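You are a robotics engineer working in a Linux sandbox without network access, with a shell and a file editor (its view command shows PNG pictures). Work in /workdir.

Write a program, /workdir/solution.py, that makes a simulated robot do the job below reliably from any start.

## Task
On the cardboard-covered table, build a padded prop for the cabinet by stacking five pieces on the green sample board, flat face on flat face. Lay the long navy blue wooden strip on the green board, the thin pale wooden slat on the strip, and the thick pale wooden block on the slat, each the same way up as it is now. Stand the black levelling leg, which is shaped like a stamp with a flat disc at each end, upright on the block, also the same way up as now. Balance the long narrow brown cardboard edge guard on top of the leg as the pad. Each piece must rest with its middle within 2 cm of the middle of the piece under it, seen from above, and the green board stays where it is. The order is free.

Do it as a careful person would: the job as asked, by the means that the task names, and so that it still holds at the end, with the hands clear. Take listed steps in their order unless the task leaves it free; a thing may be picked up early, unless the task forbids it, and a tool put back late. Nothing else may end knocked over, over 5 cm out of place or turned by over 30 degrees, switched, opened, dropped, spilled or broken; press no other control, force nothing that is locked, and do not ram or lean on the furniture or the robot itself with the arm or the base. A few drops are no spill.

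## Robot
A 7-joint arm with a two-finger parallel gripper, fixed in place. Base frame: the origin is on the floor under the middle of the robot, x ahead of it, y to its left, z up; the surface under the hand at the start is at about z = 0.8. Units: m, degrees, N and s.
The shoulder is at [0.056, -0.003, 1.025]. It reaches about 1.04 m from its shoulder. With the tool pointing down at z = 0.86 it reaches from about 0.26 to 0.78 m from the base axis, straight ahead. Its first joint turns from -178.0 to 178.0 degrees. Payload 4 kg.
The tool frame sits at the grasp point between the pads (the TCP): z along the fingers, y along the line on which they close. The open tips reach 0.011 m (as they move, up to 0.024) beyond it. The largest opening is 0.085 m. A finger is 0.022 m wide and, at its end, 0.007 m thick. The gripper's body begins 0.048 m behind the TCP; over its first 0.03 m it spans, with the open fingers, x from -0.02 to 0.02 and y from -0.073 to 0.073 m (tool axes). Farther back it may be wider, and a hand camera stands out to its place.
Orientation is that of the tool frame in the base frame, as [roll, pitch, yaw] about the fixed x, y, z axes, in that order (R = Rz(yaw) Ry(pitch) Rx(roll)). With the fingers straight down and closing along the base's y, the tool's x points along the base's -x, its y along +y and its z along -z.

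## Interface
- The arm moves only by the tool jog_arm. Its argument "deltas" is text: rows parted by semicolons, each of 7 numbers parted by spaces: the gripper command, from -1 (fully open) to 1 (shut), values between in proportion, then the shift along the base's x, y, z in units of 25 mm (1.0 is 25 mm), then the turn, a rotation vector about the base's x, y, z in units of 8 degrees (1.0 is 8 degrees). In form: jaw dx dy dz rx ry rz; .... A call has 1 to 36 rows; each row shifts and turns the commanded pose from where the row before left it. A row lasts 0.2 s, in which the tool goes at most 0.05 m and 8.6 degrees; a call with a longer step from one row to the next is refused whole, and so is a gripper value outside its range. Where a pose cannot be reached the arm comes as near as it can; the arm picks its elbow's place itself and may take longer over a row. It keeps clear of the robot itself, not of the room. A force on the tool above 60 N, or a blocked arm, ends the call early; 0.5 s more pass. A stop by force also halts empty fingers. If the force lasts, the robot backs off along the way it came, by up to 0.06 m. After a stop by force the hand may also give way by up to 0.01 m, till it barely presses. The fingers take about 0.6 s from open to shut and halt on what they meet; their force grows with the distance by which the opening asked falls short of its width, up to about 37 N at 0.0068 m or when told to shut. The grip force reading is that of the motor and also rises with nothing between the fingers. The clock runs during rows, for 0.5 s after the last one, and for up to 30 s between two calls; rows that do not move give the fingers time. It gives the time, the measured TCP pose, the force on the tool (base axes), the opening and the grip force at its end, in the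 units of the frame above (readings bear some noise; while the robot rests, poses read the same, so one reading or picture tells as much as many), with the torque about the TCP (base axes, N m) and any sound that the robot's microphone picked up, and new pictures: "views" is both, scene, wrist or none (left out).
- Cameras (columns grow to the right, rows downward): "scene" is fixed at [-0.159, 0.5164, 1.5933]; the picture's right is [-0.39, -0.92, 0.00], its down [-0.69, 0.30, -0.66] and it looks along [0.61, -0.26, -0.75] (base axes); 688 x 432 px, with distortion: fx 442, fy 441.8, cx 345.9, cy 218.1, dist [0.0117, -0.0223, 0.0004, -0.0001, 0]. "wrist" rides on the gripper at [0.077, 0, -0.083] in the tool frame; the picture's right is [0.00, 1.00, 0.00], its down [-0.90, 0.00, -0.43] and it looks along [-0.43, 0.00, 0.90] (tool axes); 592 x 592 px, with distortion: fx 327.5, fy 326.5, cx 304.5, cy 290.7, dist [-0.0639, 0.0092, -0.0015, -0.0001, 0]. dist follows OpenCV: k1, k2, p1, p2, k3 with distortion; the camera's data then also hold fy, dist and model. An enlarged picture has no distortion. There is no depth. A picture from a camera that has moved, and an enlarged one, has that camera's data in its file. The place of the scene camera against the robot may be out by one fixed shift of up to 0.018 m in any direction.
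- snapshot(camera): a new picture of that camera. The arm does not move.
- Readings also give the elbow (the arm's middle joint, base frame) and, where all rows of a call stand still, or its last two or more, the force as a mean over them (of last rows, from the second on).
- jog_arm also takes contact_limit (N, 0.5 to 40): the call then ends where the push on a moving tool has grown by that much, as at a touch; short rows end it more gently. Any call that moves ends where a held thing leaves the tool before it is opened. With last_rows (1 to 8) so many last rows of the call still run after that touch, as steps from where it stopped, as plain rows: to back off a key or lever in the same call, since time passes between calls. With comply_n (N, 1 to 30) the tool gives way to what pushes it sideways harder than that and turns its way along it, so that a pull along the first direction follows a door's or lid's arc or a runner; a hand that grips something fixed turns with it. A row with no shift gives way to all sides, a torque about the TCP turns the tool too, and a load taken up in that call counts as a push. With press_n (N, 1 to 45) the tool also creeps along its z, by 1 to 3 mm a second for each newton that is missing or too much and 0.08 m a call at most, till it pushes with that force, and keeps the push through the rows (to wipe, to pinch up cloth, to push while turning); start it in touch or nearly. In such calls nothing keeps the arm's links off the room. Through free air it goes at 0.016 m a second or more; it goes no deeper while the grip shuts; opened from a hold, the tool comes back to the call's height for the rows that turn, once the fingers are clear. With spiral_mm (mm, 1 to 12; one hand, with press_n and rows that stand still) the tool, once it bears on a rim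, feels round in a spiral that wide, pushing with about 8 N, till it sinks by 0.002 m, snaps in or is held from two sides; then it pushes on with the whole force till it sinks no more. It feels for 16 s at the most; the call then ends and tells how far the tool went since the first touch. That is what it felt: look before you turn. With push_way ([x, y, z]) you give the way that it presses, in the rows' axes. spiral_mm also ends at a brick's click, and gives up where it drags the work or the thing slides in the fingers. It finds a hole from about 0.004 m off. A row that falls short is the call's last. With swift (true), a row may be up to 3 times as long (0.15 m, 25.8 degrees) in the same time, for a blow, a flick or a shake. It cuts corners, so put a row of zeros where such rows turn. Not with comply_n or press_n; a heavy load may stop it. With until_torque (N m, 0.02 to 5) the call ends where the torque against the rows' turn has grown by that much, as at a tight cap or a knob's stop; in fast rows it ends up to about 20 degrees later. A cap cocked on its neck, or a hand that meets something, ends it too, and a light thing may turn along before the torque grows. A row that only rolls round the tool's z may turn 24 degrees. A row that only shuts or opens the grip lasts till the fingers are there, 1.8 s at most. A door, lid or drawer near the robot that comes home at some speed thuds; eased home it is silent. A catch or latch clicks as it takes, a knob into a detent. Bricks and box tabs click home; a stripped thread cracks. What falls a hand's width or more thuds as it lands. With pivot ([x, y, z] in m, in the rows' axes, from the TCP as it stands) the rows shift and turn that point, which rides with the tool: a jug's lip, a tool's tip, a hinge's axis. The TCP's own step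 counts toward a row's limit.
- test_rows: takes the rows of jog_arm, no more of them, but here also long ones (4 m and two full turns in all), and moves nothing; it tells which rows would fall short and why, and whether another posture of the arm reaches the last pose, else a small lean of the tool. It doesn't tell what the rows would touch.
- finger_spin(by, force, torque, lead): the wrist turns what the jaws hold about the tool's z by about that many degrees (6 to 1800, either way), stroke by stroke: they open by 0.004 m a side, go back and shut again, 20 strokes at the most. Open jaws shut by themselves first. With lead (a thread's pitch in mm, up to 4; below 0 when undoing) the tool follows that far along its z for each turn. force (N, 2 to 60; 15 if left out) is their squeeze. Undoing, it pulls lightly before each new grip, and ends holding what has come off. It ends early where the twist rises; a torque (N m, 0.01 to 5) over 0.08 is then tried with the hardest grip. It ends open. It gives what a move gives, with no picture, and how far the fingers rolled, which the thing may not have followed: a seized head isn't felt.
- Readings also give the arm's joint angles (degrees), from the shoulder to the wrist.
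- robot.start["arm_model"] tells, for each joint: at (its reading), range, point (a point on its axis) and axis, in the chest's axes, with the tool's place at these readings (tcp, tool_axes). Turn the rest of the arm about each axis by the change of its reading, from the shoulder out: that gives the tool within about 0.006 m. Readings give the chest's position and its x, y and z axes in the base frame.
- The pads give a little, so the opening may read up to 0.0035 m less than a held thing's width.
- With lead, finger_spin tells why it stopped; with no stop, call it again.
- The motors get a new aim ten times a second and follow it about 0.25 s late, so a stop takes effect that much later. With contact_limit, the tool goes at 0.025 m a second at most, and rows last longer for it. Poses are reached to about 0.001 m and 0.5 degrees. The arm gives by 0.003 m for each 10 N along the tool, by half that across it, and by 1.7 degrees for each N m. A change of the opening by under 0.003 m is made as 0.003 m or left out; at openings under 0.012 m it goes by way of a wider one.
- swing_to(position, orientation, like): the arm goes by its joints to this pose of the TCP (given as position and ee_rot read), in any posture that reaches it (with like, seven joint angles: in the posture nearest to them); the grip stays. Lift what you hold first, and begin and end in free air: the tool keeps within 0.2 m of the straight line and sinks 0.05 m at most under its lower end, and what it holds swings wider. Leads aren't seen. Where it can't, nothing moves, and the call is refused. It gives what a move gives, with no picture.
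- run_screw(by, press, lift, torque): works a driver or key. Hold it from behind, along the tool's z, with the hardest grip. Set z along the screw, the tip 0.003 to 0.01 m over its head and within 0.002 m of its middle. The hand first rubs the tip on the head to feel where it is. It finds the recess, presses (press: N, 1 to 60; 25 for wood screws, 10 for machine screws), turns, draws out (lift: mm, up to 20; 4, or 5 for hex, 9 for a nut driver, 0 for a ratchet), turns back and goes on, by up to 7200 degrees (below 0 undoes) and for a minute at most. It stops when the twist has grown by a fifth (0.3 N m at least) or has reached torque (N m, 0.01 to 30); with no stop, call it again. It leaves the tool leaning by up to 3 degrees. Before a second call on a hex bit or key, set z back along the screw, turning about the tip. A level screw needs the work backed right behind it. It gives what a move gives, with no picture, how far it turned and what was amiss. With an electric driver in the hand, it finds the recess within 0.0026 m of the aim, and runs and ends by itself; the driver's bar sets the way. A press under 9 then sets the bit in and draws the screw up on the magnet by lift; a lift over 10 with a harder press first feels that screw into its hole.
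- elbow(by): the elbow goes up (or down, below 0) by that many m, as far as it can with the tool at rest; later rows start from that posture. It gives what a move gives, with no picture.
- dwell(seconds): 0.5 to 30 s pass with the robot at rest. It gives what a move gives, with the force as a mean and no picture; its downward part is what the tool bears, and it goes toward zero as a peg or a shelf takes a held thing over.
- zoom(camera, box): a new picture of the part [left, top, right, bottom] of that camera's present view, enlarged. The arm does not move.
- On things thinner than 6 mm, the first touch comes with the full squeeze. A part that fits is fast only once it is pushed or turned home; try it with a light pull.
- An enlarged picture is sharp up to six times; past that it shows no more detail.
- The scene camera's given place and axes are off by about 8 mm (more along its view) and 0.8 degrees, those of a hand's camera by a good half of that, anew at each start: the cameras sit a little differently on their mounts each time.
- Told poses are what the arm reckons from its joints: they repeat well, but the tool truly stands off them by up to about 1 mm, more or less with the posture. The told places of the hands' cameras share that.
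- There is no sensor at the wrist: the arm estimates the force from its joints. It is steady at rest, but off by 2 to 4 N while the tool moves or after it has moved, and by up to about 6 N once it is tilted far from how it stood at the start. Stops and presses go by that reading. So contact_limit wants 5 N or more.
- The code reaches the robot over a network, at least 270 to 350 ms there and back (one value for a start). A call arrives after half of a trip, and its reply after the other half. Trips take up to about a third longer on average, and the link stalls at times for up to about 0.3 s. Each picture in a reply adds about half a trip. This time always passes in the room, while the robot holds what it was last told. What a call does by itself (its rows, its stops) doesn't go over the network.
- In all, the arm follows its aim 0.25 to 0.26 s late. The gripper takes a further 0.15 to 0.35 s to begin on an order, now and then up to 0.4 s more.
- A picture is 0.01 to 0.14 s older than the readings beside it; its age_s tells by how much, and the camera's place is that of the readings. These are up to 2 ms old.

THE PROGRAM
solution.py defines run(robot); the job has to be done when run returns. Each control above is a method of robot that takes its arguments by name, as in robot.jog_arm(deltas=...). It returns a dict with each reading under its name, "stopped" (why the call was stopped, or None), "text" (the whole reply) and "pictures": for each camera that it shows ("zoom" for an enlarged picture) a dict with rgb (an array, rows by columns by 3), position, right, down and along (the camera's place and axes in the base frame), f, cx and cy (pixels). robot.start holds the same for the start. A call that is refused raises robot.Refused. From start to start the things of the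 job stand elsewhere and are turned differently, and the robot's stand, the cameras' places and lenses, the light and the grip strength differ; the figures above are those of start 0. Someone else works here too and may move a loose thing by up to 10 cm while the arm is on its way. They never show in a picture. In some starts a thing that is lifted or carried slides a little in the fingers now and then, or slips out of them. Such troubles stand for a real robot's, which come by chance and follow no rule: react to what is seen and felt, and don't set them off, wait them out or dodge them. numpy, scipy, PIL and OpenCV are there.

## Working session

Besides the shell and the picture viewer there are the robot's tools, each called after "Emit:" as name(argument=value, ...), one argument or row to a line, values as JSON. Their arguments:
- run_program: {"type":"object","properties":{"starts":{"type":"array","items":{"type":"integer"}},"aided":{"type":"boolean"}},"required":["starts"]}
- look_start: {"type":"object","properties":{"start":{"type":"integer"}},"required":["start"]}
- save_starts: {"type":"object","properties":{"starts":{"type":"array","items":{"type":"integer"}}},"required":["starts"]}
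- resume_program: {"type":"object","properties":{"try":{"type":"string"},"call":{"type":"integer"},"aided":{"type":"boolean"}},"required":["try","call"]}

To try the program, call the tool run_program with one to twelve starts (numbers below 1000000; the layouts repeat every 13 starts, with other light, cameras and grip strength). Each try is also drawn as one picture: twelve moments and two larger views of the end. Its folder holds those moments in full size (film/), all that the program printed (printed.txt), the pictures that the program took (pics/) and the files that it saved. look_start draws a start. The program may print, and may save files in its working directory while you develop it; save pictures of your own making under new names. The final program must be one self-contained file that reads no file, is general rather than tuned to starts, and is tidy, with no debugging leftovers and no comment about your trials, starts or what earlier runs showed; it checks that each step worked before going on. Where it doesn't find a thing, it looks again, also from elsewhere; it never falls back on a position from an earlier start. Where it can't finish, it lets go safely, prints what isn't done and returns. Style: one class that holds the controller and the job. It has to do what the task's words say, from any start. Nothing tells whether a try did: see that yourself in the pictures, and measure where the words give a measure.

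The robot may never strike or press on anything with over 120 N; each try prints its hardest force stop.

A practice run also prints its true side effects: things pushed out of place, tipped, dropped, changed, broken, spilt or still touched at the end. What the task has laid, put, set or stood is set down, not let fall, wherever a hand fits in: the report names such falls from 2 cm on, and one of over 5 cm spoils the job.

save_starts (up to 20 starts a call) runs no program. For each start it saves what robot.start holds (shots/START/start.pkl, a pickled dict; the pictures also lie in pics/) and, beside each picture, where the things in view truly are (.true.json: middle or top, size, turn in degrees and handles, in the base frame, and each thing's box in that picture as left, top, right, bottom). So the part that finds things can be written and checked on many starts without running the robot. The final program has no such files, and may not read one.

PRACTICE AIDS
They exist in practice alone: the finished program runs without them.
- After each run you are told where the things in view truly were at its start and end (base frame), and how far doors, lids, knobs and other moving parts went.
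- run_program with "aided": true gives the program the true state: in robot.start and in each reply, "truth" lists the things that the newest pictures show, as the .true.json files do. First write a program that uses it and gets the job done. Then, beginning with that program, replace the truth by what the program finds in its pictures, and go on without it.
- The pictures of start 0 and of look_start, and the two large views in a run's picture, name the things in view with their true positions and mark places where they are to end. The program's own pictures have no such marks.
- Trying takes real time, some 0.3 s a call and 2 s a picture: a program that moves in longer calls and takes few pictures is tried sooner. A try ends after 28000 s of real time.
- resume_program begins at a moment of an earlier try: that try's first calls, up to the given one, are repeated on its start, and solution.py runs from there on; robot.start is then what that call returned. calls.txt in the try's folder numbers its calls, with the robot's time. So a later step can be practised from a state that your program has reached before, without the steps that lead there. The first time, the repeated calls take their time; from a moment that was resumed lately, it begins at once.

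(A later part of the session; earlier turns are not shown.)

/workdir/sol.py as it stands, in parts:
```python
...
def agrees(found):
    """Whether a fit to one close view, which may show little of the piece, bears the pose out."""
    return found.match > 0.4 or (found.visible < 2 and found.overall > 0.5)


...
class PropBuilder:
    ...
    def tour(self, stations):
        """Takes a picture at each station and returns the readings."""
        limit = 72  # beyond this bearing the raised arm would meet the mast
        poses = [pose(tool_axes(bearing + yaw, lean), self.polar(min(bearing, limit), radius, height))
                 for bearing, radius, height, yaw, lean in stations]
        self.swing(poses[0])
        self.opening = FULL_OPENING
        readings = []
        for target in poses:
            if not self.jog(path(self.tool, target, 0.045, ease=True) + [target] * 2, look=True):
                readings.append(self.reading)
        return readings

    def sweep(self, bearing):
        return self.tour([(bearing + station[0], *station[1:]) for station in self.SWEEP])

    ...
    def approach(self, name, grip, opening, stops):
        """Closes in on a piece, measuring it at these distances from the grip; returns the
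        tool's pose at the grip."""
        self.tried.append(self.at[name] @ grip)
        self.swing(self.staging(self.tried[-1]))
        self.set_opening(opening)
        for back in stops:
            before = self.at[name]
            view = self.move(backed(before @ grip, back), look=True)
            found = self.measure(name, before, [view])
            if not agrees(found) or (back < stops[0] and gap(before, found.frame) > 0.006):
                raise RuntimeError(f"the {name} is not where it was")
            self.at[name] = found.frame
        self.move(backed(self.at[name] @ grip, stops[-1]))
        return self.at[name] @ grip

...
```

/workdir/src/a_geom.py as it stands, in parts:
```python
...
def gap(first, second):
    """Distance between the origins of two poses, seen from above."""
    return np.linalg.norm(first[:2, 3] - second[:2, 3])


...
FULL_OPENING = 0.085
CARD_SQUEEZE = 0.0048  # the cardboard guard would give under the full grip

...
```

```bash
cd /workdir && grep -h "pick/set_opening.*PIC" runs/01[238]_*/trace.txt | awk '{w=$(NF-2); if (w>0.02&&w<0.03) printf "%s/%s ", w,$(NF-1)}'; echo; python3 - <<'E'
def edit(p,pairs):
    s=open(p).read()
    for a,b in pairs:
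        assert s.count(a)==1,(s.count(a),a)
        s=s.replace(a,b)
    open(p,'w').write(s)
edit('src/a_geom.py',[("CARD_SQUEEZE = 0.0048","CARD_SQUEEZE = 0.0055")])
edit('src/c_fit.py',[('''    return found.match > 0.4 or (found.visible < 2 and found.overall > 0.5)
''','''    if found.visible < 2:
        return found.overall > 0.5
    return found.match > (0.15 if found.overall > 0.9 else 0.4)
''')])
edit('src/f_job.py',[("gap(before, found.frame) > 0.006","gap(before, found.frame) > 0.008"),
('''                readings.append(self.reading)
        return readings
''','''                readings.append(self.reading)
        if len(readings) < 2:
            raise RuntimeError("the arm was stopped on its way round the table")
        return readings
''')])
E
sh build.sh; python3 t16.py v/new.pkl | grep -v "start20"; awk 'length>100{print FILENAME":"FNR": "length}' src/*.py; python3 -m pyflakes sol.py 2>&1 | head; python3 -m pycodestyle --max-line-length=100 sol.py 2>&1 | head -3
```

```text
0.0279/8.4 0.0281/7.7 0.0276/14.0 0.0277/11.3 0.0276/9.3 0.0279/5.9 0.0276/9.3 0.0275/11.5 0.0281/8.1 0.0275/10.8 0.0276/10.1 0.028/5.4 0.0276/17.2 0.0281/13.2 0.0276/12.8 0.0276/8.8 0.0275/15.1 0.0277/13.7 0.0275/12.1 0.0275/16.9 0.0276/19.5 0.0276/9.2 0.0276/8.9 0.0276/14.2 0.0276/13.8 0.0275/16.1 0.0277/14.2 0.0276/13.1 0.0276/11.0 0.0275/13.9 0.0277/9.2 0.028/8.8 0.0275/16.0 0.0277/13.5 0.0258/5.9 0.0275/12.8 
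strip pick 48 match [0.75 0.91 0.97] overall [0.69 0.92 0.99] err [0.7 1.9 2.2] disagree 0 false 0
strip held 89 match [0.43 0.58 0.77] overall [0.47 0.57 0.83] err [1.  1.7 2.5] disagree 0 false 0
strip put 24 match [0.95 0.95 0.98] overall [0.97 0.97 1.  ] err [0.8 1.6 1.9] disagree 0 false 0
slat pick 48 match [0.65 0.7  0.98] overall [0.89 0.91 1.  ] err [0.8 1.7 1.8] disagree 0 false 0
slat held 72 match [0.73 0.84 0.98] overall [0.79 0.87 1.  ] err [0.8 1.7 2.2] disagree 0 false 0
slat put 24 match [0.85 0.96 0.98] overall [0.96 0.99 1.  ] err [0.7 1.2 1.8] disagree 0 false 0
block pick 64 match [0.81 0.92 0.98] overall [0.9  0.95 1.  ] err [0.7 1.5 1.9] disagree 0 false 0
block held 96 match [0.57 0.81 0.92] overall [0.72 0.88 0.97] err [1.2 1.8 3.2] disagree 0 false 0
block put 32 match [0.67 0.71 0.88] overall [0.75 0.87 0.94] err [0.7 1.6 2. ] disagree 0 false 3
leg pick 46 match [0.83 0.87 0.95] overall [0.91 0.93 0.98] err [0.9 1.9 2.6] disagree 0 false 0
leg held 72 match [0.52 0.78 0.91] overall [0.7  0.9  0.97] err [1.2 2.7 3.3] disagree 0 false 0
leg put 23 match [0.86 0.9  0.97] overall [0.94 0.95 0.99] err [0.9 1.8 2.5] disagree 0 false 0
guard pick 43 match [0.87 0.87 0.89] overall [0.97 0.98 1.  ] err [1.  2.1 4.4] disagree 0 false 0
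guard held 62 match [0.   0.26 0.85] overall [0.75 0.87 0.99] err [1.  8.3 8.7] disagree 3 false 0
guard put 15 match [0.9  0.93 0.95] overall [0.99 0.99 1.  ] err [0.5 1.1 1.2] disagree 0 false 0
('runs/011_start21', 73, 'guard', 'held') [0.12 0.75 2.89 3.71 0.   0.  ]
('runs/011_start23', 56, 'block', 'put') [ 0.96  0.99 28.75  0.82  1.    1.  ]
('runs/011_start24', 64, 'block', 'put') [ 0.86  0.93 28.43  0.34  1.    1.  ]
('runs/012_start26', 57, 'block', 'put') [ 0.86  0.94 28.63  1.45  1.    1.  ]
('runs/012_start34', 88, 'guard', 'held') [0.36 0.88 2.84 1.27 0.   0.  ]
src/c_fit.py:132: 108
src/e_arm.py:32: 101
src/f_job.py:23: 103
src/f_job.py:65: 102
src/f_job.py:68: 102
src/f_job.py:107: 102
src/f_job.py:114: 102
src/f_job.py:129: 102
src/f_job.py:343: 102
src/f_job.py:344: 101
src/f_job.py:407: 107
src/f_job.py:434: 106
src/f_job.py:441: 106
src/f_job.py:549: 103
src/f_job.py:585: 101
src/f_job.py:688: 101
python3.13: No module named pyflakes
python3.13: No module named pycodestyle
```

```bash
cd /workdir && sed -n 1,215p src/f_job.py
```

```text
# ---------------------------------------------------------------- the job

class PropBuilder:
    """Drives the robot and builds the stack. A step that fails raises RuntimeError."""

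    HOVER = 0.1  # the hand comes to a grip, and leaves it, along its own axis from this far
    # Views round the table: bearing, radius, height, yaw against the bearing, lean.
    SWEEP = [(0, 0.42, 1.18, 150, -5), (20, 0.46, 1.18, 90, 10), (25, 0.5, 1.2, 0, 22),
             (0, 0.5, 1.22, 0, 25), (-25, 0.5, 1.2, 0, 22), (-20, 0.46, 1.18, -90, 10)]

    def __init__(self, robot):
        self.robot = robot
        self.reading = robot.start
        self.arm = make_arm(robot.start)
        self.opening = FULL_OPENING  # as asked of the fingers
        self.mount, self.tint, self.level = np.eye(4), np.zeros(2), 0.8
        scene = robot.start["pictures"]["scene"]
        work = on_level(scene["position"], scene["along"], self.level)
        self.bearing = self.bearing_of(work)[0]  # of the middle of the work
        self.area = None  # the part of the table that the pieces covered at first
        self.room = None
        self.leeway = 0.0  # how far a plan may reach into the room's map, which errs on the large side
        self.at = {}  # pose of each piece, as last seen
        self.grasp = None  # the latest grip, which is the tool's pose in the piece's frame
        self.tried = []  # the tool's poses at earlier grips; a second try prefers another
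        self.held = None  # name of the piece in the hand

    # ---- moving

    @property
    def tool(self):
        return tool_pose(self.reading)

    def jog(self, poses, look=False, **options):
        """Runs through the poses, one a row; tells whether a stop cut that short."""
        rows = []
        for shift, swing in map(difference, [self.tool] + poses, poses):
            row = (1 - 2 * self.opening / FULL_OPENING, *shift / 0.025, *np.degrees(swing) / 8)
            rows.append(" ".join(f"{value:.4f}" for value in row))
        while rows:
            batch, rows = rows[:36], rows[36:]
            if look and not rows:
                options["views"] = "wrist"
            self.reading = self.robot.jog_arm(deltas=";".join(batch), **options)
            self.check_hold()
            if self.reading["stopped"]:
                return True
        return False

    def move(self, target, look=False):
        """Goes straight to a pose through free air; with `look`, returns the view there."""
        if self.jog(path(self.tool, target, 0.04, ease=True) + [target], look):
            raise RuntimeError(f"the arm was stopped: {self.reading['stopped']}")
        distance, angle = apart(self.tool, target)
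        if distance > 0.012 or angle > 5:
            raise RuntimeError("the arm fell short of its aim")
        return self.view(self.reading) if look else None

    def set_opening(self, opening, look=False):
        self.opening = opening
        self.jog([self.tool] * 2, look)

    def fingers_empty(self):
        return self.reading["grasp_force"] < 3 or self.reading["grip_width"] < self.grasp.width - 0.01

    def check_hold(self):
        if self.held and (self.fingers_empty() or "left the tool" in (self.reading["stopped"] or "")):
            name, self.held = self.held, None
            del self.at[name]
            raise RuntimeError(f"the {name} slipped out of the fingers")

    def polar(self, bearing, radius, height):
        return np.r_[self.arm.pivots[0, :2] + radius * direction(bearing)[:2], height]

    def bearing_of(self, place):
        """Bearing and radius of a place, from the arm's first joint."""
        offset = place[:2] - self.arm.pivots[0, :2]
        return heading(offset), np.linalg.norm(offset)

    def staging(self, tool):
        """The pose high over the table from which the hand comes down to `tool`."""
        bearing, radius = self.bearing_of(tool[:3, 3])
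        if tool[2, 2] > -0.6:
            return pose(tool[:3, :3], self.polar(bearing, np.clip(radius, 0.45, 0.55), 1.13))
        return pose(tool_axes(heading(tool[:3, 1]) + 90, 0),
                    self.polar(bearing, np.clip(radius, 0.38, 0.47), 1.14))

    def leave_mast(self):
        """Brings the arm out from under the head of the mast, without rising."""
        bearing, radius = self.bearing_of(self.tool[:3, 3])
        if bearing > 65:
            place = self.polar(55, max(radius, 0.4), self.tool[2, 3])
            self.jog(path(self.tool, pose(self.tool[:3, :3], place), 0.03, ease=True))

    def rise(self):
        """Draws the hand up from between the things on the table."""
        if self.tool[2, 3] < 1.12:
            self.jog(path(self.tool, self.staging(self.tool), 0.04, ease=True))

    def swing(self, target):
        """Goes to a pose high over the table, into the posture with the elbow up. Where the
        swing there is refused, it goes by way of a pose farther out or with the fingers down."""
        self.rise()
        bearing, _ = self.bearing_of(target[:3, 3])
        stops = [shifted(target, out * direction(bearing)) for out in (0, 0.03, 0.06, 0.09)]
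        stops.append(pose(tool_axes(heading(target[:3, 1]) + 90, 0), self.polar(bearing, 0.47, 1.14)))
        for stop in stops:
            joints = posture(self.arm, stop)
            with suppress(self.robot.Refused):
                if joints is not None:
                    self.reading = self.robot.swing_to(
                        position=stop[:3, 3].tolist(), like=np.degrees(joints).tolist(),
                        orientation=Rotation.from_matrix(stop[:3, :3]).as_euler("xyz", True).tolist())
                    break
        if apart(self.tool, target)[0] > 0.012:
            self.move(target)

    # ---- looking

    def view(self, reading):
        view = make_view(reading, self.mount)
        balance(view, self.tint)
        return view

    def tour(self, stations):
        """Takes a picture at each station and returns the readings."""
        limit = 72  # beyond this bearing the raised arm would meet the mast
        poses = [pose(tool_axes(bearing + yaw, lean), self.polar(min(bearing, limit), radius, height))
                 for bearing, radius, height, yaw, lean in stations]
        self.swing(poses[0])
        self.opening = FULL_OPENING
        readings = []
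        for target in poses:
            if not self.jog(path(self.tool, target, 0.045, ease=True) + [target] * 2, look=True):
                readings.append(self.reading)
        if len(readings) < 2:
            raise RuntimeError("the arm was stopped on its way round the table")
        return readings

    def sweep(self, bearing):
        return self.tour([(bearing + station[0], *station[1:]) for station in self.SWEEP])

    def survey(self):
        """Calibrates the hand camera, finds all pieces and maps what else is on the table."""
        self.leave_mast()
        expected, readings = dict(self.at), []
        for offset in (0, 25, -25, 60, -60, 0):
            swept = self.bearing + (offset if self.missing() else 0)
            readings += self.sweep(swept)
            views = [self.view(reading) for reading in readings]
            self.mount, self.level = calibrate(views[-12:], self.level) or (self.mount, self.level)
            self.tint = table_tint(views)
            views = [self.view(reading) for reading in readings]
            self.review(views[-len(self.SWEEP):], expected)
            if len(self.at) > 1 and self.room is None:
                self.bearing, _ = self.bearing_of(np.mean(list(self.at.values()), 0)[:3, 3])
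            if not self.missing() and abs(wrap(self.bearing - swept)) < 15:
                break
        self.require_all()
        self.room = map_room(views, self.level, self.at)
        if self.area is None:
            places = np.vstack([to_outer(self.at[name], PIECES[name].points) for name in ORDER])
            self.area = cv2.convexHull(places[:, :2].astype(np.float32))

    def take_stock(self):
        """Looks at the place before the fingers from three sides, and farther afield if a piece
        is missing."""
        bearing, radius = self.bearing_of(backed(self.tool, -0.15)[:3, 3])
        station = np.clip(radius - 0.12, 0.37, 0.5)
        lean = np.clip(np.degrees(np.arctan2(radius - station - 0.06, 0.45)) + 14, 5, 32)
        sides = min(bearing, 50) + np.array([20, -20, 0])
        readings = self.tour([(side, station, 1.19, bearing - side, lean) for side in sides])
        expected = dict(self.at)
        for offset in (0, 30, -30, None):
            views = [self.view(reading) for reading in readings]
            self.review(views, expected)
            self.check_way_up(views)
            if offset is None or not self.missing():
                break
            readings = self.sweep(self.bearing + offset)
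        self.require_all()

    def missing(self):
        return [name for name in ORDER if name not in self.at]

    def require_all(self):
        if self.missing():
            raise LookupError("not found: " + ", ".join(self.missing()))

    def others(self, *names):
        return {name: frame for name, frame in self.at.items() if name not in names}

    def measure(self, name, guess, views, height=0.0015, tilt=0.4, reach=0.014):
        """Fits a piece that is at rest; a fit far from the guess has to be clearly better."""
        spin = 0.01 if name == "leg" and guess[2, 2] > 0.7 else 20
        near, far = (fit(name, guess, views, self.others(name),
                         (0.05, 0.05, height, tilt, tilt, spin), span) for span in (0.004, reach))
        return far if far.overall > near.overall + 0.05 or far.match > near.match + 0.15 else near

    def review(self, views, expected):
        """Measures the pieces again, from the top down, and searches for those that moved.
        One that hides under the next piece of the stack is still where it was `expected`."""
        for name in sorted(self.at, key=lambda name: -self.at[name][2, 3]):
            found = self.measure(name, self.at[name], views, height=0.003)
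            if found.match > 0.65 and found.support > 3:
                self.at[name] = found.frame
            elif found.visible > 6 and not self.load_on(name):
                del self.at[name]
        for name in ORDER * 2:
            if name not in self.at:
                self.search(name, views, [expected[name]] if name in expected else [])
        for name, above in zip(ORDER, ORDER[1:]):
            if name in expected and name not in self.at:
                self.at[name] = expected[name]
```

```bash
cd /workdir && cat build.sh && wc -l src/*.py && cat src/a_geom.py src/b_view.py
```

```text
cd /workdir && cat src/[a-z]_*.py > sol.py && cat sol.py dbg_tail.py > solution.py
  295 src/a_geom.py
  126 src/b_view.py
  180 src/c_fit.py
   43 src/d_room.py
   66 src/e_arm.py
  726 src/f_job.py
 1436 total
"""Stacks strip, slat, block, levelling leg and edge guard on the green sample board.

The hand camera finds each piece by colour and measures it by fitting its known
outline. Grips and paths are chosen by reach and clearance, and every step is
checked by sight or touch before the next one begins.
"""
from contextlib import suppress
from functools import lru_cache
from itertools import product
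from types import SimpleNamespace

import cv2
import numpy as np
from scipy import ndimage
from scipy.optimize import least_squares
from scipy.spatial.transform import Rotation

UP = np.array([0.0, 0.0, 1.0])


# ---------------------------------------------------------------- poses (4 x 4)

def turn(axis, degrees):
    """Rotation matrix about the axis 'x', 'y' or 'z'."""
    return rotation(np.eye(3)["xyz".index(axis)] * np.radians(degrees))


def rotation(vector):
    return cv2.Rodrigues(np.asarray(vector, float))[0]


def rotation_vector(matrix):
    return Rotation.from_matrix(matrix).as_rotvec()


def pose(axes=np.eye(3), place=(0, 0, 0)):
    result = np.eye(4)
    result[:3, :3], result[:3, 3] = axes, place
    return result


def shifted(frame, shift):
    return pose(frame[:3, :3], frame[:3, 3] + shift)


def at_height(frame, height):
    return shifted(frame, UP * (height - frame[2, 3]))


def to_outer(frame, points):
    return points @ frame[:3, :3].T + frame[:3, 3]


def to_inner(frame, points):
    return (points - frame[:3, 3]) @ frame[:3, :3]


def unit(vectors):
    return vectors / (np.linalg.norm(vectors, axis=-1, keepdims=True) + 1e-12)


def wrap(degrees, period=360):
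    return (degrees + period / 2) % period - period / 2


def heading(vector):
    return np.degrees(np.arctan2(vector[1], vector[0]))


def direction(degrees):
    return turn("z", degrees)[:, 0]


def gap(first, second):
    """Distance between the origins of two poses, seen from above."""
    return np.linalg.norm(first[:2, 3] - second[:2, 3])


def difference(start, end):
    """The shift, and the turn as a rotation vector, that lead from one pose to another."""
    return (end - start)[:3, 3], rotation_vector(end[:3, :3] @ start[:3, :3].T)


def apart(first, second):
    """Distance (m) and angle (degrees) between two poses."""
    shift, swing = difference(first, second)
    return np.linalg.norm(shift), np.degrees(np.linalg.norm(swing))


def path(start, end, step, ease=False):
    """Poses from `start` (left out) to `end`, at most `step` and 7.5 degrees apart."""
    distance, angle = apart(start, end)
    count = int(max(distance / step, angle / 7.5) * (1.5 if ease else 1)) + 1
    shares = np.arange(1, count + 1) / count
    shift, swing = difference(start, end)
    return [pose(rotation(s * swing) @ start[:3, :3], start[:3, 3] + s * shift)
            for s in (shares ** 2 * (3 - 2 * shares) if ease else shares)]


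def tool_pose(reading):
    axes = Rotation.from_euler("xyz", reading["ee_rot"], degrees=True).as_matrix()
    return pose(axes, reading["position"])


def tool_axes(yaw, lean):
    """Fingers down, camera on the side `yaw`, fingertips leaning towards that side."""
    return turn("z", yaw) @ turn("y", -lean) @ np.diag([1.0, -1.0, -1.0])


# ---------------------------------------------------------------- solids

def prism(outline, low, high):
    """Convex upright prism: corners, face planes, and edges with their two faces."""
    outline = np.asarray(outline, float)
    n = len(outline)
    side = np.roll(outline, -1, 0) - outline
    normals = np.vstack([unit(np.c_[side[:, 1], -side[:, 0], np.zeros(n)]), -UP, UP])
    corners = np.r_[np.c_[outline, np.full(n, low)], np.c_[outline, np.full(n, high)]]
    edges = []
    for i in range(n):
        j = (i + 1) % n
        edges += [(i, j, i, n), (n + i, n + j, i, n + 1), (j, n + j, i, j)]
    heights = corners @ normals.T
    on_face = heights > heights.max(0) - 1e-9
    return SimpleNamespace(corners=corners, normals=normals, offsets=heights.max(0),
                           middles=on_face.T @ corners / on_face.sum(0)[:, None],
                           edges=np.array(edges))


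def box(x, y, z):
    (x0, x1), (y0, y1) = sorted(x), sorted(y)
    return prism([(x0, y0), (x1, y0), (x1, y1), (x0, y1)], *z)


def cylinder(radius, low, high):
    return prism([radius * direction(a)[:2] for a in range(0, 360, 20)], low, high)


def distance_to(parts, points):
    """Signed distance from a solid (a lower bound off its corners)."""
    return np.min([(points @ p.normals.T - p.offsets).max(-1) for p in parts], 0)


def first_hit(parts, origin, rays):
    """How many ray lengths from the origin each ray meets the solid (inf if never)."""
    hit = np.full(len(rays), np.inf)
    for part in parts:
        rate = rays @ part.normals.T + 1e-12
        reach = (part.offsets - part.normals @ origin) / rate
        enter = np.where(rate < 0, reach, 0).max(1)
        leave = np.where(rate > 0, reach, np.inf).min(1)
        hit = np.where(enter < leave, np.minimum(hit, enter), hit)
    return hit


def edge_points(parts, step):
    """Points along all edges of a solid."""
    points = []
    for part in parts:
        for a, b in part.corners[part.edges[:, :2]]:
            points.append(np.linspace(a, b, int(np.linalg.norm(b - a) / step) + 2))
    return np.unique(np.vstack(points).round(4), axis=0)


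def make_piece(size, colour, spread, parts=None, bare_faces=(), fallen=()):
    """`bare_faces` lack the piece's colour; `fallen` are the other ways in which it can lie."""
    half = np.array(size) / 2
    parts = parts or [box(*zip(-half, half))]
    return SimpleNamespace(size=size, parts=parts, points=edge_points(parts, 0.015),
                           colour=np.array(colour), spread=np.array(spread),
                           bare_faces=list(bare_faces), stances=[np.eye(3), *fallen])


# From the bottom of the stack up. A piece's frame lies in its middle, x along it and
# z up. Colours are log brightness, log red/green and log blue/green against the table.
PIECES = {
    "board": make_piece((0.12, 0.09, 0.012), (-0.5, -0.07, -0.135), (0.6, 0.045, 0.06)),
    "strip": make_piece((0.18, 0.076, 0.019), (-1.35, -0.1, 0.2), (0.5, 0.11, 0.14),
                        bare_faces=[1, 3]),
    "slat": make_piece((0.13, 0.06, 0.019), (-0.1, 0.10, -0.17), (0.65, 0.055, 0.08)),
    "block": make_piece((0.09, 0.044, 0.06), (-0.35, 0.165, -0.28), (0.7, 0.06, 0.08),
                        fallen=[turn("y", 90), turn("y", -90), turn("x", 90)]),
    "leg": make_piece((0.072, 0.072, 0.102), (-1.35, 0.015, -0.01), (0.55, 0.07, 0.08), [
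        cylinder(0.036, -0.051, -0.044), cylinder(0.017, -0.044, -0.001),
        cylinder(0.020, -0.001, 0.045), cylinder(0.030, 0.045, 0.051)], fallen=[turn("y", 93.6)]),
    "guard": make_piece((0.27, 0.028, 0.026), (-0.65, 0.28, -0.34), (0.7, 0.075, 0.11)),
}
ORDER = list(PIECES)


def bottom(name, frame):
    return to_outer(frame, PIECES[name].points)[:, 2].min()


def top(name, frame):
    return to_outer(frame, PIECES[name].points)[:, 2].max()


def resting(name, axes, place, level):
    """Pose of a piece with these axes that rests at `level` over `place`."""
    return pose(axes, (*place[:2], level - bottom(name, pose(axes))))


# ---------------------------------------------------------------- the hand

FULL_OPENING = 0.085
CARD_SQUEEZE = 0.0055  # the cardboard guard would give under the full grip


def tip_reach(opening):
    """How far the fingertips stand beyond the TCP; the fingers move on an arc."""
    return np.sqrt(0.0571 ** 2 - (opening / 2 - 0.005) ** 2) - 0.032


def gripper(opening):
    """Fingers, knuckles, links and palm in the tool frame."""
    half, tip = opening / 2, tip_reach(opening)
    parts = [box((-0.02, 0.02), (-0.04, 0.04), (-0.1, -0.055))]
    for s in (1, -1):
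        parts += [
            box((-0.011, 0.011), (s * half, s * (half + 0.008)), (tip - 0.04, tip)),
            box((-0.011, 0.011), (s * half, s * (half + 0.015)), (tip - 0.04, tip - 0.012)),
            box((-0.015, 0.015), (s * half, s * (half + 0.032)), (tip - 0.058, tip - 0.037)),
            box((-0.02, 0.02), (s * min(half, 0.03), s * 0.073), (-0.1, tip - 0.056))]
    return parts


WRIST_POINTS = edge_points([
    cylinder(0.046, -0.31, -0.095), box((-0.056, -0.03), (-0.017, 0.017), (-0.122, -0.082)),
    box((0.03, 0.097), (-0.02, 0.02), (-0.117, -0.083)),
    box((0.03, 0.078), (-0.046, 0.046), (-0.172, -0.132))], 0.025)


@lru_cache
def hand_points(opening):
    """Points on the fingertips, and on the rest of the hand."""
    points = np.vstack([edge_points(gripper(opening), 0.012), WRIST_POINTS])
    tips = points[:, 2] > tip_reach(opening) - 0.03
    return points[tips], points[~tips]


def backed(tool, distance):
    return shifted(tool, -distance * tool[:3, 2])


def leg_grips(frame):
    """Ways to hold the leg by its stem: the tool's pose, the width between the pads, a cost."""
    middle, axis, options = frame[:3, 3], frame[:3, 2], []
    if axis[2] > 0.7:
        ways = [(direction(heading(middle) + a), abs(a) / 45) for a in range(-75, 76, 15)]
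        leans = [(66, 0), (58, 0), (74, 0)]
    else:
        ways = [(rotation(axis * np.radians(a)) @ -UP, abs(a) / 20) for a in (0, -16, 16, -32, 32)]
        leans = list(product((58, 66, 74, 80, 92, 104, 116, 126), (0, 180)))
    for (way, cost), (lean, flip) in product(ways, leans):
        across = unit(np.cross(axis, way))
        axes = np.c_[np.cross(across, axis), across, axis] @ tool_axes(0, lean) @ turn("z", flip)
        options.append((backed(pose(axes, middle + 0.016 * axis), 0.006), 0.04,
                        cost + abs(lean - 66) / 20))
    return options


def box_grips(name, frame, offsets):
    """Likewise for the other pieces, at `offsets` from the middle, in shares of their length."""
    size, upright, options = PIECES[name].size, np.abs(frame[2, :3]).argmax(), []
    down = -np.sign(frame[2, upright]) * frame[:3, upright]
    best_lean = 36 if name == "guard" else 0  # so that the camera sees the guard's far end
    leans = (0, 12, 24, 36, 45, -15, -30, -45)
    for closing, sign, lean, offset in product(range(3), (1, -1), leans, offsets):
        if closing == upright or size[closing] > FULL_OPENING - 0.006:
            continue
        across, along = sign * frame[:3, closing], 3 - closing - upright
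        axes = np.c_[np.cross(across, down), across, down] @ turn("y", lean)
        place = frame[:3, 3] + offset * size[along] * frame[:3, along]
        cos, corner = np.cos(np.radians(lean)), 0.011 * abs(np.sin(np.radians(lean)))
        depth = min((size[upright] / 2 - 0.003 - corner) / cos,
                    0.034 - (size[upright] / 2 + corner / 2) / cos)
        options.append((backed(pose(axes, place), tip_reach(size[closing]) - depth),
                        size[closing], abs(lean - best_lean) / 18 + 6 * abs(offset)))
    return options


def slipped_grips(name, grip):
    """What a grip may have become by a slip. The leg slides down until its top disc bears on
    the fingers, and then pivots until that lies flat; the others pivot and slide freely."""
    if name != "leg":
        return [shifted(grip @ pose(turn("y", pivot)), drop * UP)
                for pivot, drop in product(range(-36, 37, 12), (0, 0.012))]
    options, short = [], -grip[:2, 3] @ grip[:2, 2] / (grip[:2, 2] @ grip[:2, 2])
    for share in (1, 0.75, 0.5, 0.25, 0):
        pivot = -share * np.degrees(np.arcsin(grip[2, 2])) * np.sign(grip[2, 0])
        axes = grip[:3, :3] @ turn("y", pivot)
        height = 0.045 - (0.011 + 0.024 * abs(axes[2, 2])) / abs(axes[2, 0])
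        options.append(backed(pose(axes, height * UP), short))
    return options

# ---------------------------------------------------------------- pictures

def make_view(reading, mount):
    """A hand-camera picture with its camera model and a mask of what the hand hides."""
    picture, tool = reading["pictures"]["wrist"], tool_pose(reading)
    lens = np.array([[picture["f"], 0, picture["cx"]],
                     [0, picture.get("fy", picture["f"]), picture["cy"]], [0, 0, 1.0]])
    told = pose(np.column_stack([picture[k] for k in ("right", "down", "along")]),
                picture["position"])
    light = np.log(cv2.GaussianBlur(picture["rgb"].astype(np.float32), (0, 0), 0.7) + 12)
    red, green, blue = cv2.split(light)
    view = SimpleNamespace(
        rgb=picture["rgb"], raw=cv2.merge([green, red - green, blue - green]), colour=None,
        lens=lens, dist=np.array(picture.get("dist", np.zeros(5)), float),
        told=told, camera=told @ mount, tool=tool)
    rows, columns = green.shape
    coarse = np.stack(np.meshgrid(np.arange(1.5, columns, 4), np.arange(1.5, rows, 4)), -1)
    view.coarse_rays = rays_of(view, coarse.reshape(-1, 2)).reshape(*coarse.shape[:2], 3)
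    view.free = 1 - covered(view, gripper(reading["grip_width"]), tool, 5)
    return view


def rays_of(view, pixels):
    """Rays through pixels, in the camera's frame."""
    flat = cv2.undistortPoints(np.asarray(pixels, float)[:, None], view.lens, view.dist)[:, 0]
    return np.c_[flat, np.ones(len(flat))]


def project(view, points):
    """Pixels of points in the base frame; far outside the picture where not in view."""
    local = to_inner(view.camera, points)
    x, y = (local[..., i] / np.maximum(local[..., 2], 1e-6) for i in (0, 1))
    r2 = np.minimum(x * x + y * y, 3.0)
    k1, k2, p1, p2 = view.dist[:4]
    radial = 1 + r2 * (k1 + r2 * k2)
    u = x * radial + 2 * p1 * x * y + p2 * (r2 + 2 * x * x)
    v = y * radial + 2 * p2 * x * y + p1 * (r2 + 2 * y * y)
    pixels = np.stack([u, v], -1) * view.lens[[0, 1], [0, 1]] + view.lens[:2, 2]
    pixels[r2 >= 3.0] = -1000
    return pixels


def sample(image, pixels):
    """The image at an array of pixels with two leading axes; zero outside."""
    return cv2.remap(image, pixels.astype(np.float32), None, cv2.INTER_LINEAR)


def covered(view, parts, frame, margin):
    """Mask of the pixels that a solid covers, widened by `margin` coarse cells."""
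    camera = np.linalg.inv(frame) @ view.camera
    hit = first_hit(parts, camera[:3, 3], view.coarse_rays.reshape(-1, 3) @ camera[:3, :3].T)
    mask = np.isfinite(hit).reshape(view.coarse_rays.shape[:2]).astype(np.float32)
    mask = cv2.dilate(mask, np.ones((margin, margin), np.uint8))
    return cv2.resize(mask, view.rgb.shape[1::-1], interpolation=cv2.INTER_NEAREST)


def table_tint(views):
    """Tint of the light, as the commonest chroma among the bright pixels."""
    chroma = []
    for view in views:
        raw, free = view.raw[::4, ::4].reshape(-1, 3), view.free[::4, ::4].ravel() > 0
        raw = raw[free & (raw[:, 0] > 4.2) & (raw[:, 0] < 5.45)]
        chroma.append(raw[:, 1:])
    chroma = np.vstack(chroma)
    counts, a, b = np.histogram2d(*chroma.T, 60, [(-0.3, 0.3)] * 2)
    i, j = np.unravel_index(ndimage.gaussian_filter(counts, 1).argmax(), counts.shape)
    return np.median(chroma[np.abs(chroma - (a[i], b[j])).max(1) < 0.04], 0)


def balance(view, tint):
    """Sets the view's colours against the table's brightness and tint."""
    raw = view.raw[::4, ::4][view.free[::4, ::4] > 0]
    light, burnt_out = raw[:, 0], raw[:, 0] > 5.5
    grey = light[burnt_out | (np.abs(raw[:, 1:] - tint).max(1) < 0.05) & (light > 4.2)]
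    white = 5.0
    if len(grey) > 300:
        white = np.percentile(grey[grey > np.percentile(grey, 90) - 0.7], 60)
    view.colour = view.raw - np.array([white, *tint], np.float32)


def likeness(name, colour):
    """From 0 to 1: how much colours look like the piece."""
    piece = PIECES[name]
    off = (((colour - piece.colour) / piece.spread) ** 2).sum(-1)
    return (1 / (1 + (off / 1.5) ** 3)).astype(np.float32)


def calibrate(views, level):
    """Error of the camera's mount, and the table's height, from marks seen twice."""
    sift, matcher = cv2.SIFT_create(1500, contrastThreshold=0.02), cv2.BFMatcher()
    marks, pairs = [], []
    for i, view in enumerate(views):
        keys, looks = sift.detectAndCompute(cv2.cvtColor(view.rgb, cv2.COLOR_RGB2GRAY),
                                            view.free.astype(np.uint8))
        if len(keys) < 10:
            continue
        rays = rays_of(view, [key.pt for key in keys])
        spots = on_level(view.told[:3, 3], rays @ view.told[:3, :3].T, level)
        for j, rays_j, looks_j, spots_j in marks:
            near = (np.linalg.norm(spots[:, None] - spots_j, axis=2) < 0.04).astype(np.uint8)
            for m in matcher.knnMatch(looks, looks_j, 2, mask=near):
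                if len(m) == 2 and m[0].distance < min(250, 0.7 * m[1].distance):
                    pairs.append((i, j, rays[m[0].queryIdx], rays_j[m[0].trainIdx]))
        marks.append((i, rays, looks, spots))
    if len(pairs) < 60:
        return None
    first, second, rays_first, rays_second = map(np.array, zip(*pairs))
    told = np.array([view.told for view in views])

    def misfit(x):
        cameras = told @ pose(rotation(x[3:6]), x[:3])
        a, b = (on_level(cameras[i, :3, 3], np.einsum("nij,nj->ni", cameras[i, :3, :3], rays), x[6])
                for i, rays in ((first, rays_first), (second, rays_second)))
        return np.r_[(a - b).ravel(), 0.1 * x[:3], 0.05 * x[3:6]]

    x = np.r_[np.zeros(6), level]
    for scale in (0.006, 0.002, 0.001):
        x = least_squares(misfit, x, loss="cauchy", f_scale=scale, x_scale=0.01).x
    return pose(rotation(x[3:6]), x[:3]), x[6]


def on_level(origin, rays, level):
    """Where rays meet a level plane, as x and y."""
    return origin[..., :2] + rays[..., :2] * ((level - origin[..., 2:]) / rays[..., 2:])
```

```bash
cd /workdir && cat src/c_fit.py src/d_room.py
```

```text
# ---------------------------------------------------------------- finding and measuring

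EDGE_ROUNDING = 0.0004


def outline(name, frame, view, others):
    """Points on the piece's outline that the view shows, and their outward normals."""
    piece = PIECES[name]
    eye = to_inner(frame, view.camera[:3, 3])
    points, normals = [], []
    for part in piece.parts:
        facing = part.normals @ eye > part.offsets
        facing[piece.bare_faces] = False
        a, b, f, g = part.edges[facing[part.edges[:, 2]] != facing[part.edges[:, 3]]].T
        start, along = part.corners[a], part.corners[b] - part.corners[a]
        normal = unit(np.cross(along, start - eye))
        inward = part.middles[np.where(facing[f], f, g)] - start
        normal *= -np.sign((normal * inward).sum(1, keepdims=True))
        count = np.maximum(1, (np.linalg.norm(along, axis=1) / 0.004).astype(int))
        edge = np.repeat(np.arange(len(a)), count)
        share = (np.arange(len(edge)) - (np.cumsum(count) - count)[edge] + 0.5) / count[edge]
        point, normal = start[edge] + share[:, None] * along[edge], normal[edge]
        rest = [p for p in piece.parts if p is not part]
        bare = np.isinf(first_hit(rest, eye, point + 0.002 * normal - eye))
        points.append(point[bare])
        normals.append(normal[bare])
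    points, normals = to_outer(frame, np.vstack(points)), np.vstack(normals) @ frame[:3, :3].T
    shown = np.ones(len(points), bool)
    for side in (-0.002, 0.001):
        shown &= in_sight(view, points + side * normals, others)
    return points[shown], normals[shown]


def in_sight(view, points, others):
    """Which points lie in the picture, hidden neither by the hand nor by other pieces."""
    if not len(points):
        return np.zeros(0, bool)
    seen = sample(view.free, project(view, points)[None])[0] > 0.99
    nearest = 1 - 0.005 / np.linalg.norm(points - view.camera[:3, 3], axis=1)
    for name, frame in others.items():
        eye = to_inner(frame, view.camera[:3, 3])
        seen &= first_hit(PIECES[name].parts, eye, to_inner(frame, points) - eye) > nearest
    return seen


def find_edges(name, view, points, normals, reach):
    """For outline points: the distance out to the pictured edge (nan if there is none),
    and the size of a pixel there."""
    pixels = project(view, points)
    across = (project(view, points + 0.001 * normals) - pixels) / 0.001
    scale = np.linalg.norm(across, axis=1)
    span = np.clip(reach * scale, 2.5, 45)
    steps = np.arange(-int(span.max()) - 5, int(span.max()) + 6)
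    lines = pixels[:, None] + steps[:, None] * unit(across)[:, None]
    colour = sample(view.colour, lines)
    like = ndimage.uniform_filter1d(likeness(name, colour), 3, axis=1)
    rgb = np.exp(colour[..., :1] + np.concatenate([0 * colour[..., :1], colour[..., 1:]], -1))
    change = rgb[:, 2:] - rgb[:, :-2]
    slope = np.linalg.norm(change - 0.6 * change.mean(-1, keepdims=True), axis=-1)
    before, here, after = slope[:, 2:-4], slope[:, 3:-3], slope[:, 4:-2]
    contrast = here / rgb[:, 4:-4].mean(-1)
    steps = steps[4:-4]
    score = (contrast / (contrast + 0.08) * like[:, 1:-7] * (1 - 0.85 * like[:, 7:-1])
             * (1 - 0.5 * (steps / span[:, None]) ** 2)
             * ((here >= before) & (here > after) & (np.abs(steps) <= span[:, None])
                & (sample(view.free, lines)[:, 4:-4] > 0.99)))
    best = np.arange(len(points)), score.argmax(1)
    peak = 0.5 * (before - after)[best] / np.minimum((before - 2 * here + after)[best], -1e-6)
    offset = (steps[best[1]] + peak) / scale + EDGE_ROUNDING
    return np.where(score[best] > 0.1, offset, np.nan), 1 / scale


def fit(name, guess, views, others, freedom, reach=0.014, axes=np.eye(3)):
    """Fits the piece's outline to the views.

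    `freedom` is how far the pose may stray from the guess: three shifts (m) along `axes`
    and three turns (degrees) about them. In the result, `overall` is the share of the
    visible outline that lies on pictured edges, and `match` is that share in the level
    direction where it is least. `visible` and `support` count the outline points that
    could, and that do, pin the piece down in its worst direction.
    """
    spread = np.r_[freedom[:3], np.radians(freedom[3:])]
    prior = np.kron(np.eye(2), axes.T) / spread[:, None]
    frame = guess
    for span in (reach, reach, reach / 2, reach / 4, 0.002, 0.001):
        rows = []
        for view in views:
            points, normals = outline(name, frame, view, others)
            if len(points):
                offset, pixel = find_edges(name, view, points, normals, span)
                rows.append(np.c_[normals, np.cross(points - frame[:3, 3], normals), offset, pixel])
        if not rows:
            return SimpleNamespace(frame=guess, overall=0, match=0, support=0, visible=0)
        rows = np.vstack(rows)
        found = np.isfinite(rows[:, 6])
        slopes, offset, noise = rows[found, :6], rows[found, 6], 0.0005 + 0.6 * rows[found, 7]
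        strayed = np.concatenate(difference(guess, frame))
        step = np.zeros(6)
        for tolerance in (span, span / 2, span / 4, span / 8, 0):
            left = (offset - slopes @ step) / np.maximum(tolerance, 1.5 * noise)
            weight = 0.1 / noise ** 2 / (1 + left ** 2)
            step = np.linalg.solve(slopes.T * weight @ slopes + prior.T @ prior,
                                   slopes.T @ (weight * offset) - prior.T @ prior @ strayed)
        frame = pose(rotation(step[3:]) @ frame[:3, :3], frame[:3, 3] + step[:3])
    good = np.abs(offset - slopes @ step) < 2 * noise
    ways = np.array([direction(heading(frame[:3, 0]) + a) for a in range(0, 180, 30)])
    visible = ((rows[:, :3] @ ways.T) ** 2).sum(0)
    matched = ((slopes[good, :3] @ ways.T) ** 2).sum(0)
    return SimpleNamespace(frame=frame, overall=good.sum() / len(rows),
                           match=(matched / (visible + 0.5)).min(),
                           support=matched.min(), visible=visible.min())


def fit_held(name, grip, view):
    """Fits a piece between the pads, where it can only slide and pivot."""
    freedom = (0.007, 0.001, 0.007, 0.7, 0.7 if name == "leg" else 5, 0.7)
    return fit(name, view.tool @ np.linalg.inv(grip), [view], {}, freedom, axes=view.tool[:3, :3])


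def agrees(found):
    """Whether a fit to one close view, which may show little of the piece, bears the pose out."""
    if found.visible < 2:
        return found.overall > 0.5
    return found.match > (0.15 if found.overall > 0.9 else 0.4)


def cross_shown(frame, views, others):
    """How much darker the middle of the block's top face is than the rest of that face, where
    the block bears a cross; nan if no view shows the face."""
    steps = np.arange(-0.016, 0.0161, 0.001)
    spots = np.dstack([*np.meshgrid(steps, steps), np.full((len(steps),) * 2, PIECES["block"].size[2] / 2)])
    middle, points = np.abs(spots[..., :2]).max(-1) < 0.007, to_outer(frame, spots)
    darkness = [np.nan]
    for view in views:
        facing = unit(view.camera[:3, 3] - frame[:3, 3]) @ frame[:3, 2] > 0.5
        if facing and in_sight(view, points.reshape(-1, 3), others).all():
            light = sample(view.colour, project(view, points))[..., 0]
            darkness.append(np.median(light) - np.percentile(light[middle], 5))
    return np.fmax.reduce(darkness)


def candidates(name, views, axes, level, middle, radius, count=3):
    """Likely poses of a piece that rests at `level` with these axes, turned any way."""
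    cell, piece = 0.004, PIECES[name]
    grid = np.stack(np.meshgrid(*[np.arange(-radius - 0.15, radius + 0.15, cell)] * 2,
                                indexing="ij"), -1) + middle[:2]
    half = int((max(piece.size) / 2 + 0.03) / cell)
    patch = np.stack(np.meshgrid(*[np.arange(-half, half + 1) * cell] * 2, indexing="ij"), -1)
    base = resting(name, axes, (0, 0), level)
    heights = [to_outer(base, part.corners).mean(0)[2] for part in piece.parts]
    heights = heights if np.ptp(heights) > 0.02 else [np.mean(heights)]
    slices = []
    for z in heights:
        total, seen = 0, 1e-6
        for view in views:
            pixels = project(view, np.dstack([grid, np.full(grid.shape[:2], z)]))
            free = sample(view.free, pixels)
            total = total + free * likeness(name, sample(view.colour, pixels))
            seen = seen + free
        slices.append((total / seen).astype(np.float32))
    yaws = [0] if len(heights) > 1 else np.arange(0, 360 if name == "leg" else 180, 6)
    scores = np.zeros((len(yaws), *grid.shape[:2]), np.float32)
    for score, yaw in zip(scores, yaws):
        frame = pose(turn("z", yaw)) @ base
        for z, picture in zip(heights, slices):
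            inside = distance_to(piece.parts, to_inner(
                frame, np.dstack([patch, np.full(patch.shape[:2], z)]))) < 0
            away = ndimage.distance_transform_edt(~inside) * cell
            ring = (away > 0.006) & (away < 0.022)
            score += cv2.filter2D(picture, -1, inside / inside.sum() - ring / ring.sum())
    best = scores.max(0) / len(heights) * (np.linalg.norm(grid - middle[:2], axis=2) < radius)
    found = []
    while len(found) < count and best.max() > 0.25:
        i = np.unravel_index(best.argmax(), best.shape)
        yaw = yaws[scores[:, i[0], i[1]].argmax()]
        found.append(resting(name, turn("z", yaw) @ axes, grid[i], level))
        best[np.linalg.norm(grid - grid[i], axis=2) < 0.03] = 0
    return found


# ---------------------------------------------------------------- the room

def map_room(views, level, pieces):
    """Distance from the other things on the table, and from marks and steps in its cover.

    A cell is empty if some view sees flat cardboard, tape or floor through it. What is
    left counts where it rises from the table, with a little room for overhanging flaps.
    """
    cell, shape = 0.01, (140, 140, 32)
    places = np.vstack([to_outer(frame, PIECES[name].points) for name, frame in pieces.items()])
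    origin = np.r_[places.mean(0)[:2] - 0.7, level + cell]
    cells = np.moveaxis(np.indices(shape), 0, -1) * cell + origin
    empty, filled, marked = (np.zeros(shape, bool) for _ in range(3))
    for view in views:
        light, red, blue = cv2.split(view.colour)
        cardboard = (light > -0.65) & (np.abs(red - 0.01) < 0.07) & (np.abs(blue + 0.02) < 0.085)
        tape = (light > -0.95) & (red < -0.3) & (blue > 0.2)
        floor = (light > -0.4) & (blue > -0.12)
        patches, _ = ndimage.label(ndimage.binary_opening(cardboard | tape | floor))
        flat = (patches > 0) & (np.bincount(patches.ravel()) > 800)[patches]
        known = view.free.copy()
        for name, frame in pieces.items():
            known *= 1 - covered(view, PIECES[name].parts, frame, 3)
        pixels = project(view, cells.reshape(shape[0], -1, 3))
        for verdict, mask in ((empty, flat), (filled, ~flat),
                              (marked, ndimage.binary_dilation(~flat, iterations=2))):
            verdict |= (sample(known * mask, pixels) > 0.9).reshape(shape)
    rising = np.logical_and.accumulate(~empty, axis=2) & filled[:, :, :1]
    rising &= rising[:, :, 1:2] & (np.linalg.norm(cells[..., :2], axis=-1) > 0.33)
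    rising = ndimage.binary_opening(rising, np.ones((2, 2, 1)))
    flaps = ndimage.binary_dilation(rising & rising[:, :, 4:5], np.ones((3, 3, 1)))
    solid = rising | (flaps & filled & ~empty)
    return SimpleNamespace(
        origin=origin, cell=cell, distance=(ndimage.distance_transform_edt(~solid) - 0.5) * cell,
        plain=ndimage.distance_transform_edt(~marked[:, :, 0]) * cell)


def room_distance(room, points):
    cells = (points - room.origin) / room.cell
    above = np.maximum(cells[:, 2] - room.distance.shape[2] + 1, 0) * room.cell
    return ndimage.map_coordinates(room.distance, cells.T, order=1, mode="nearest") + above
```

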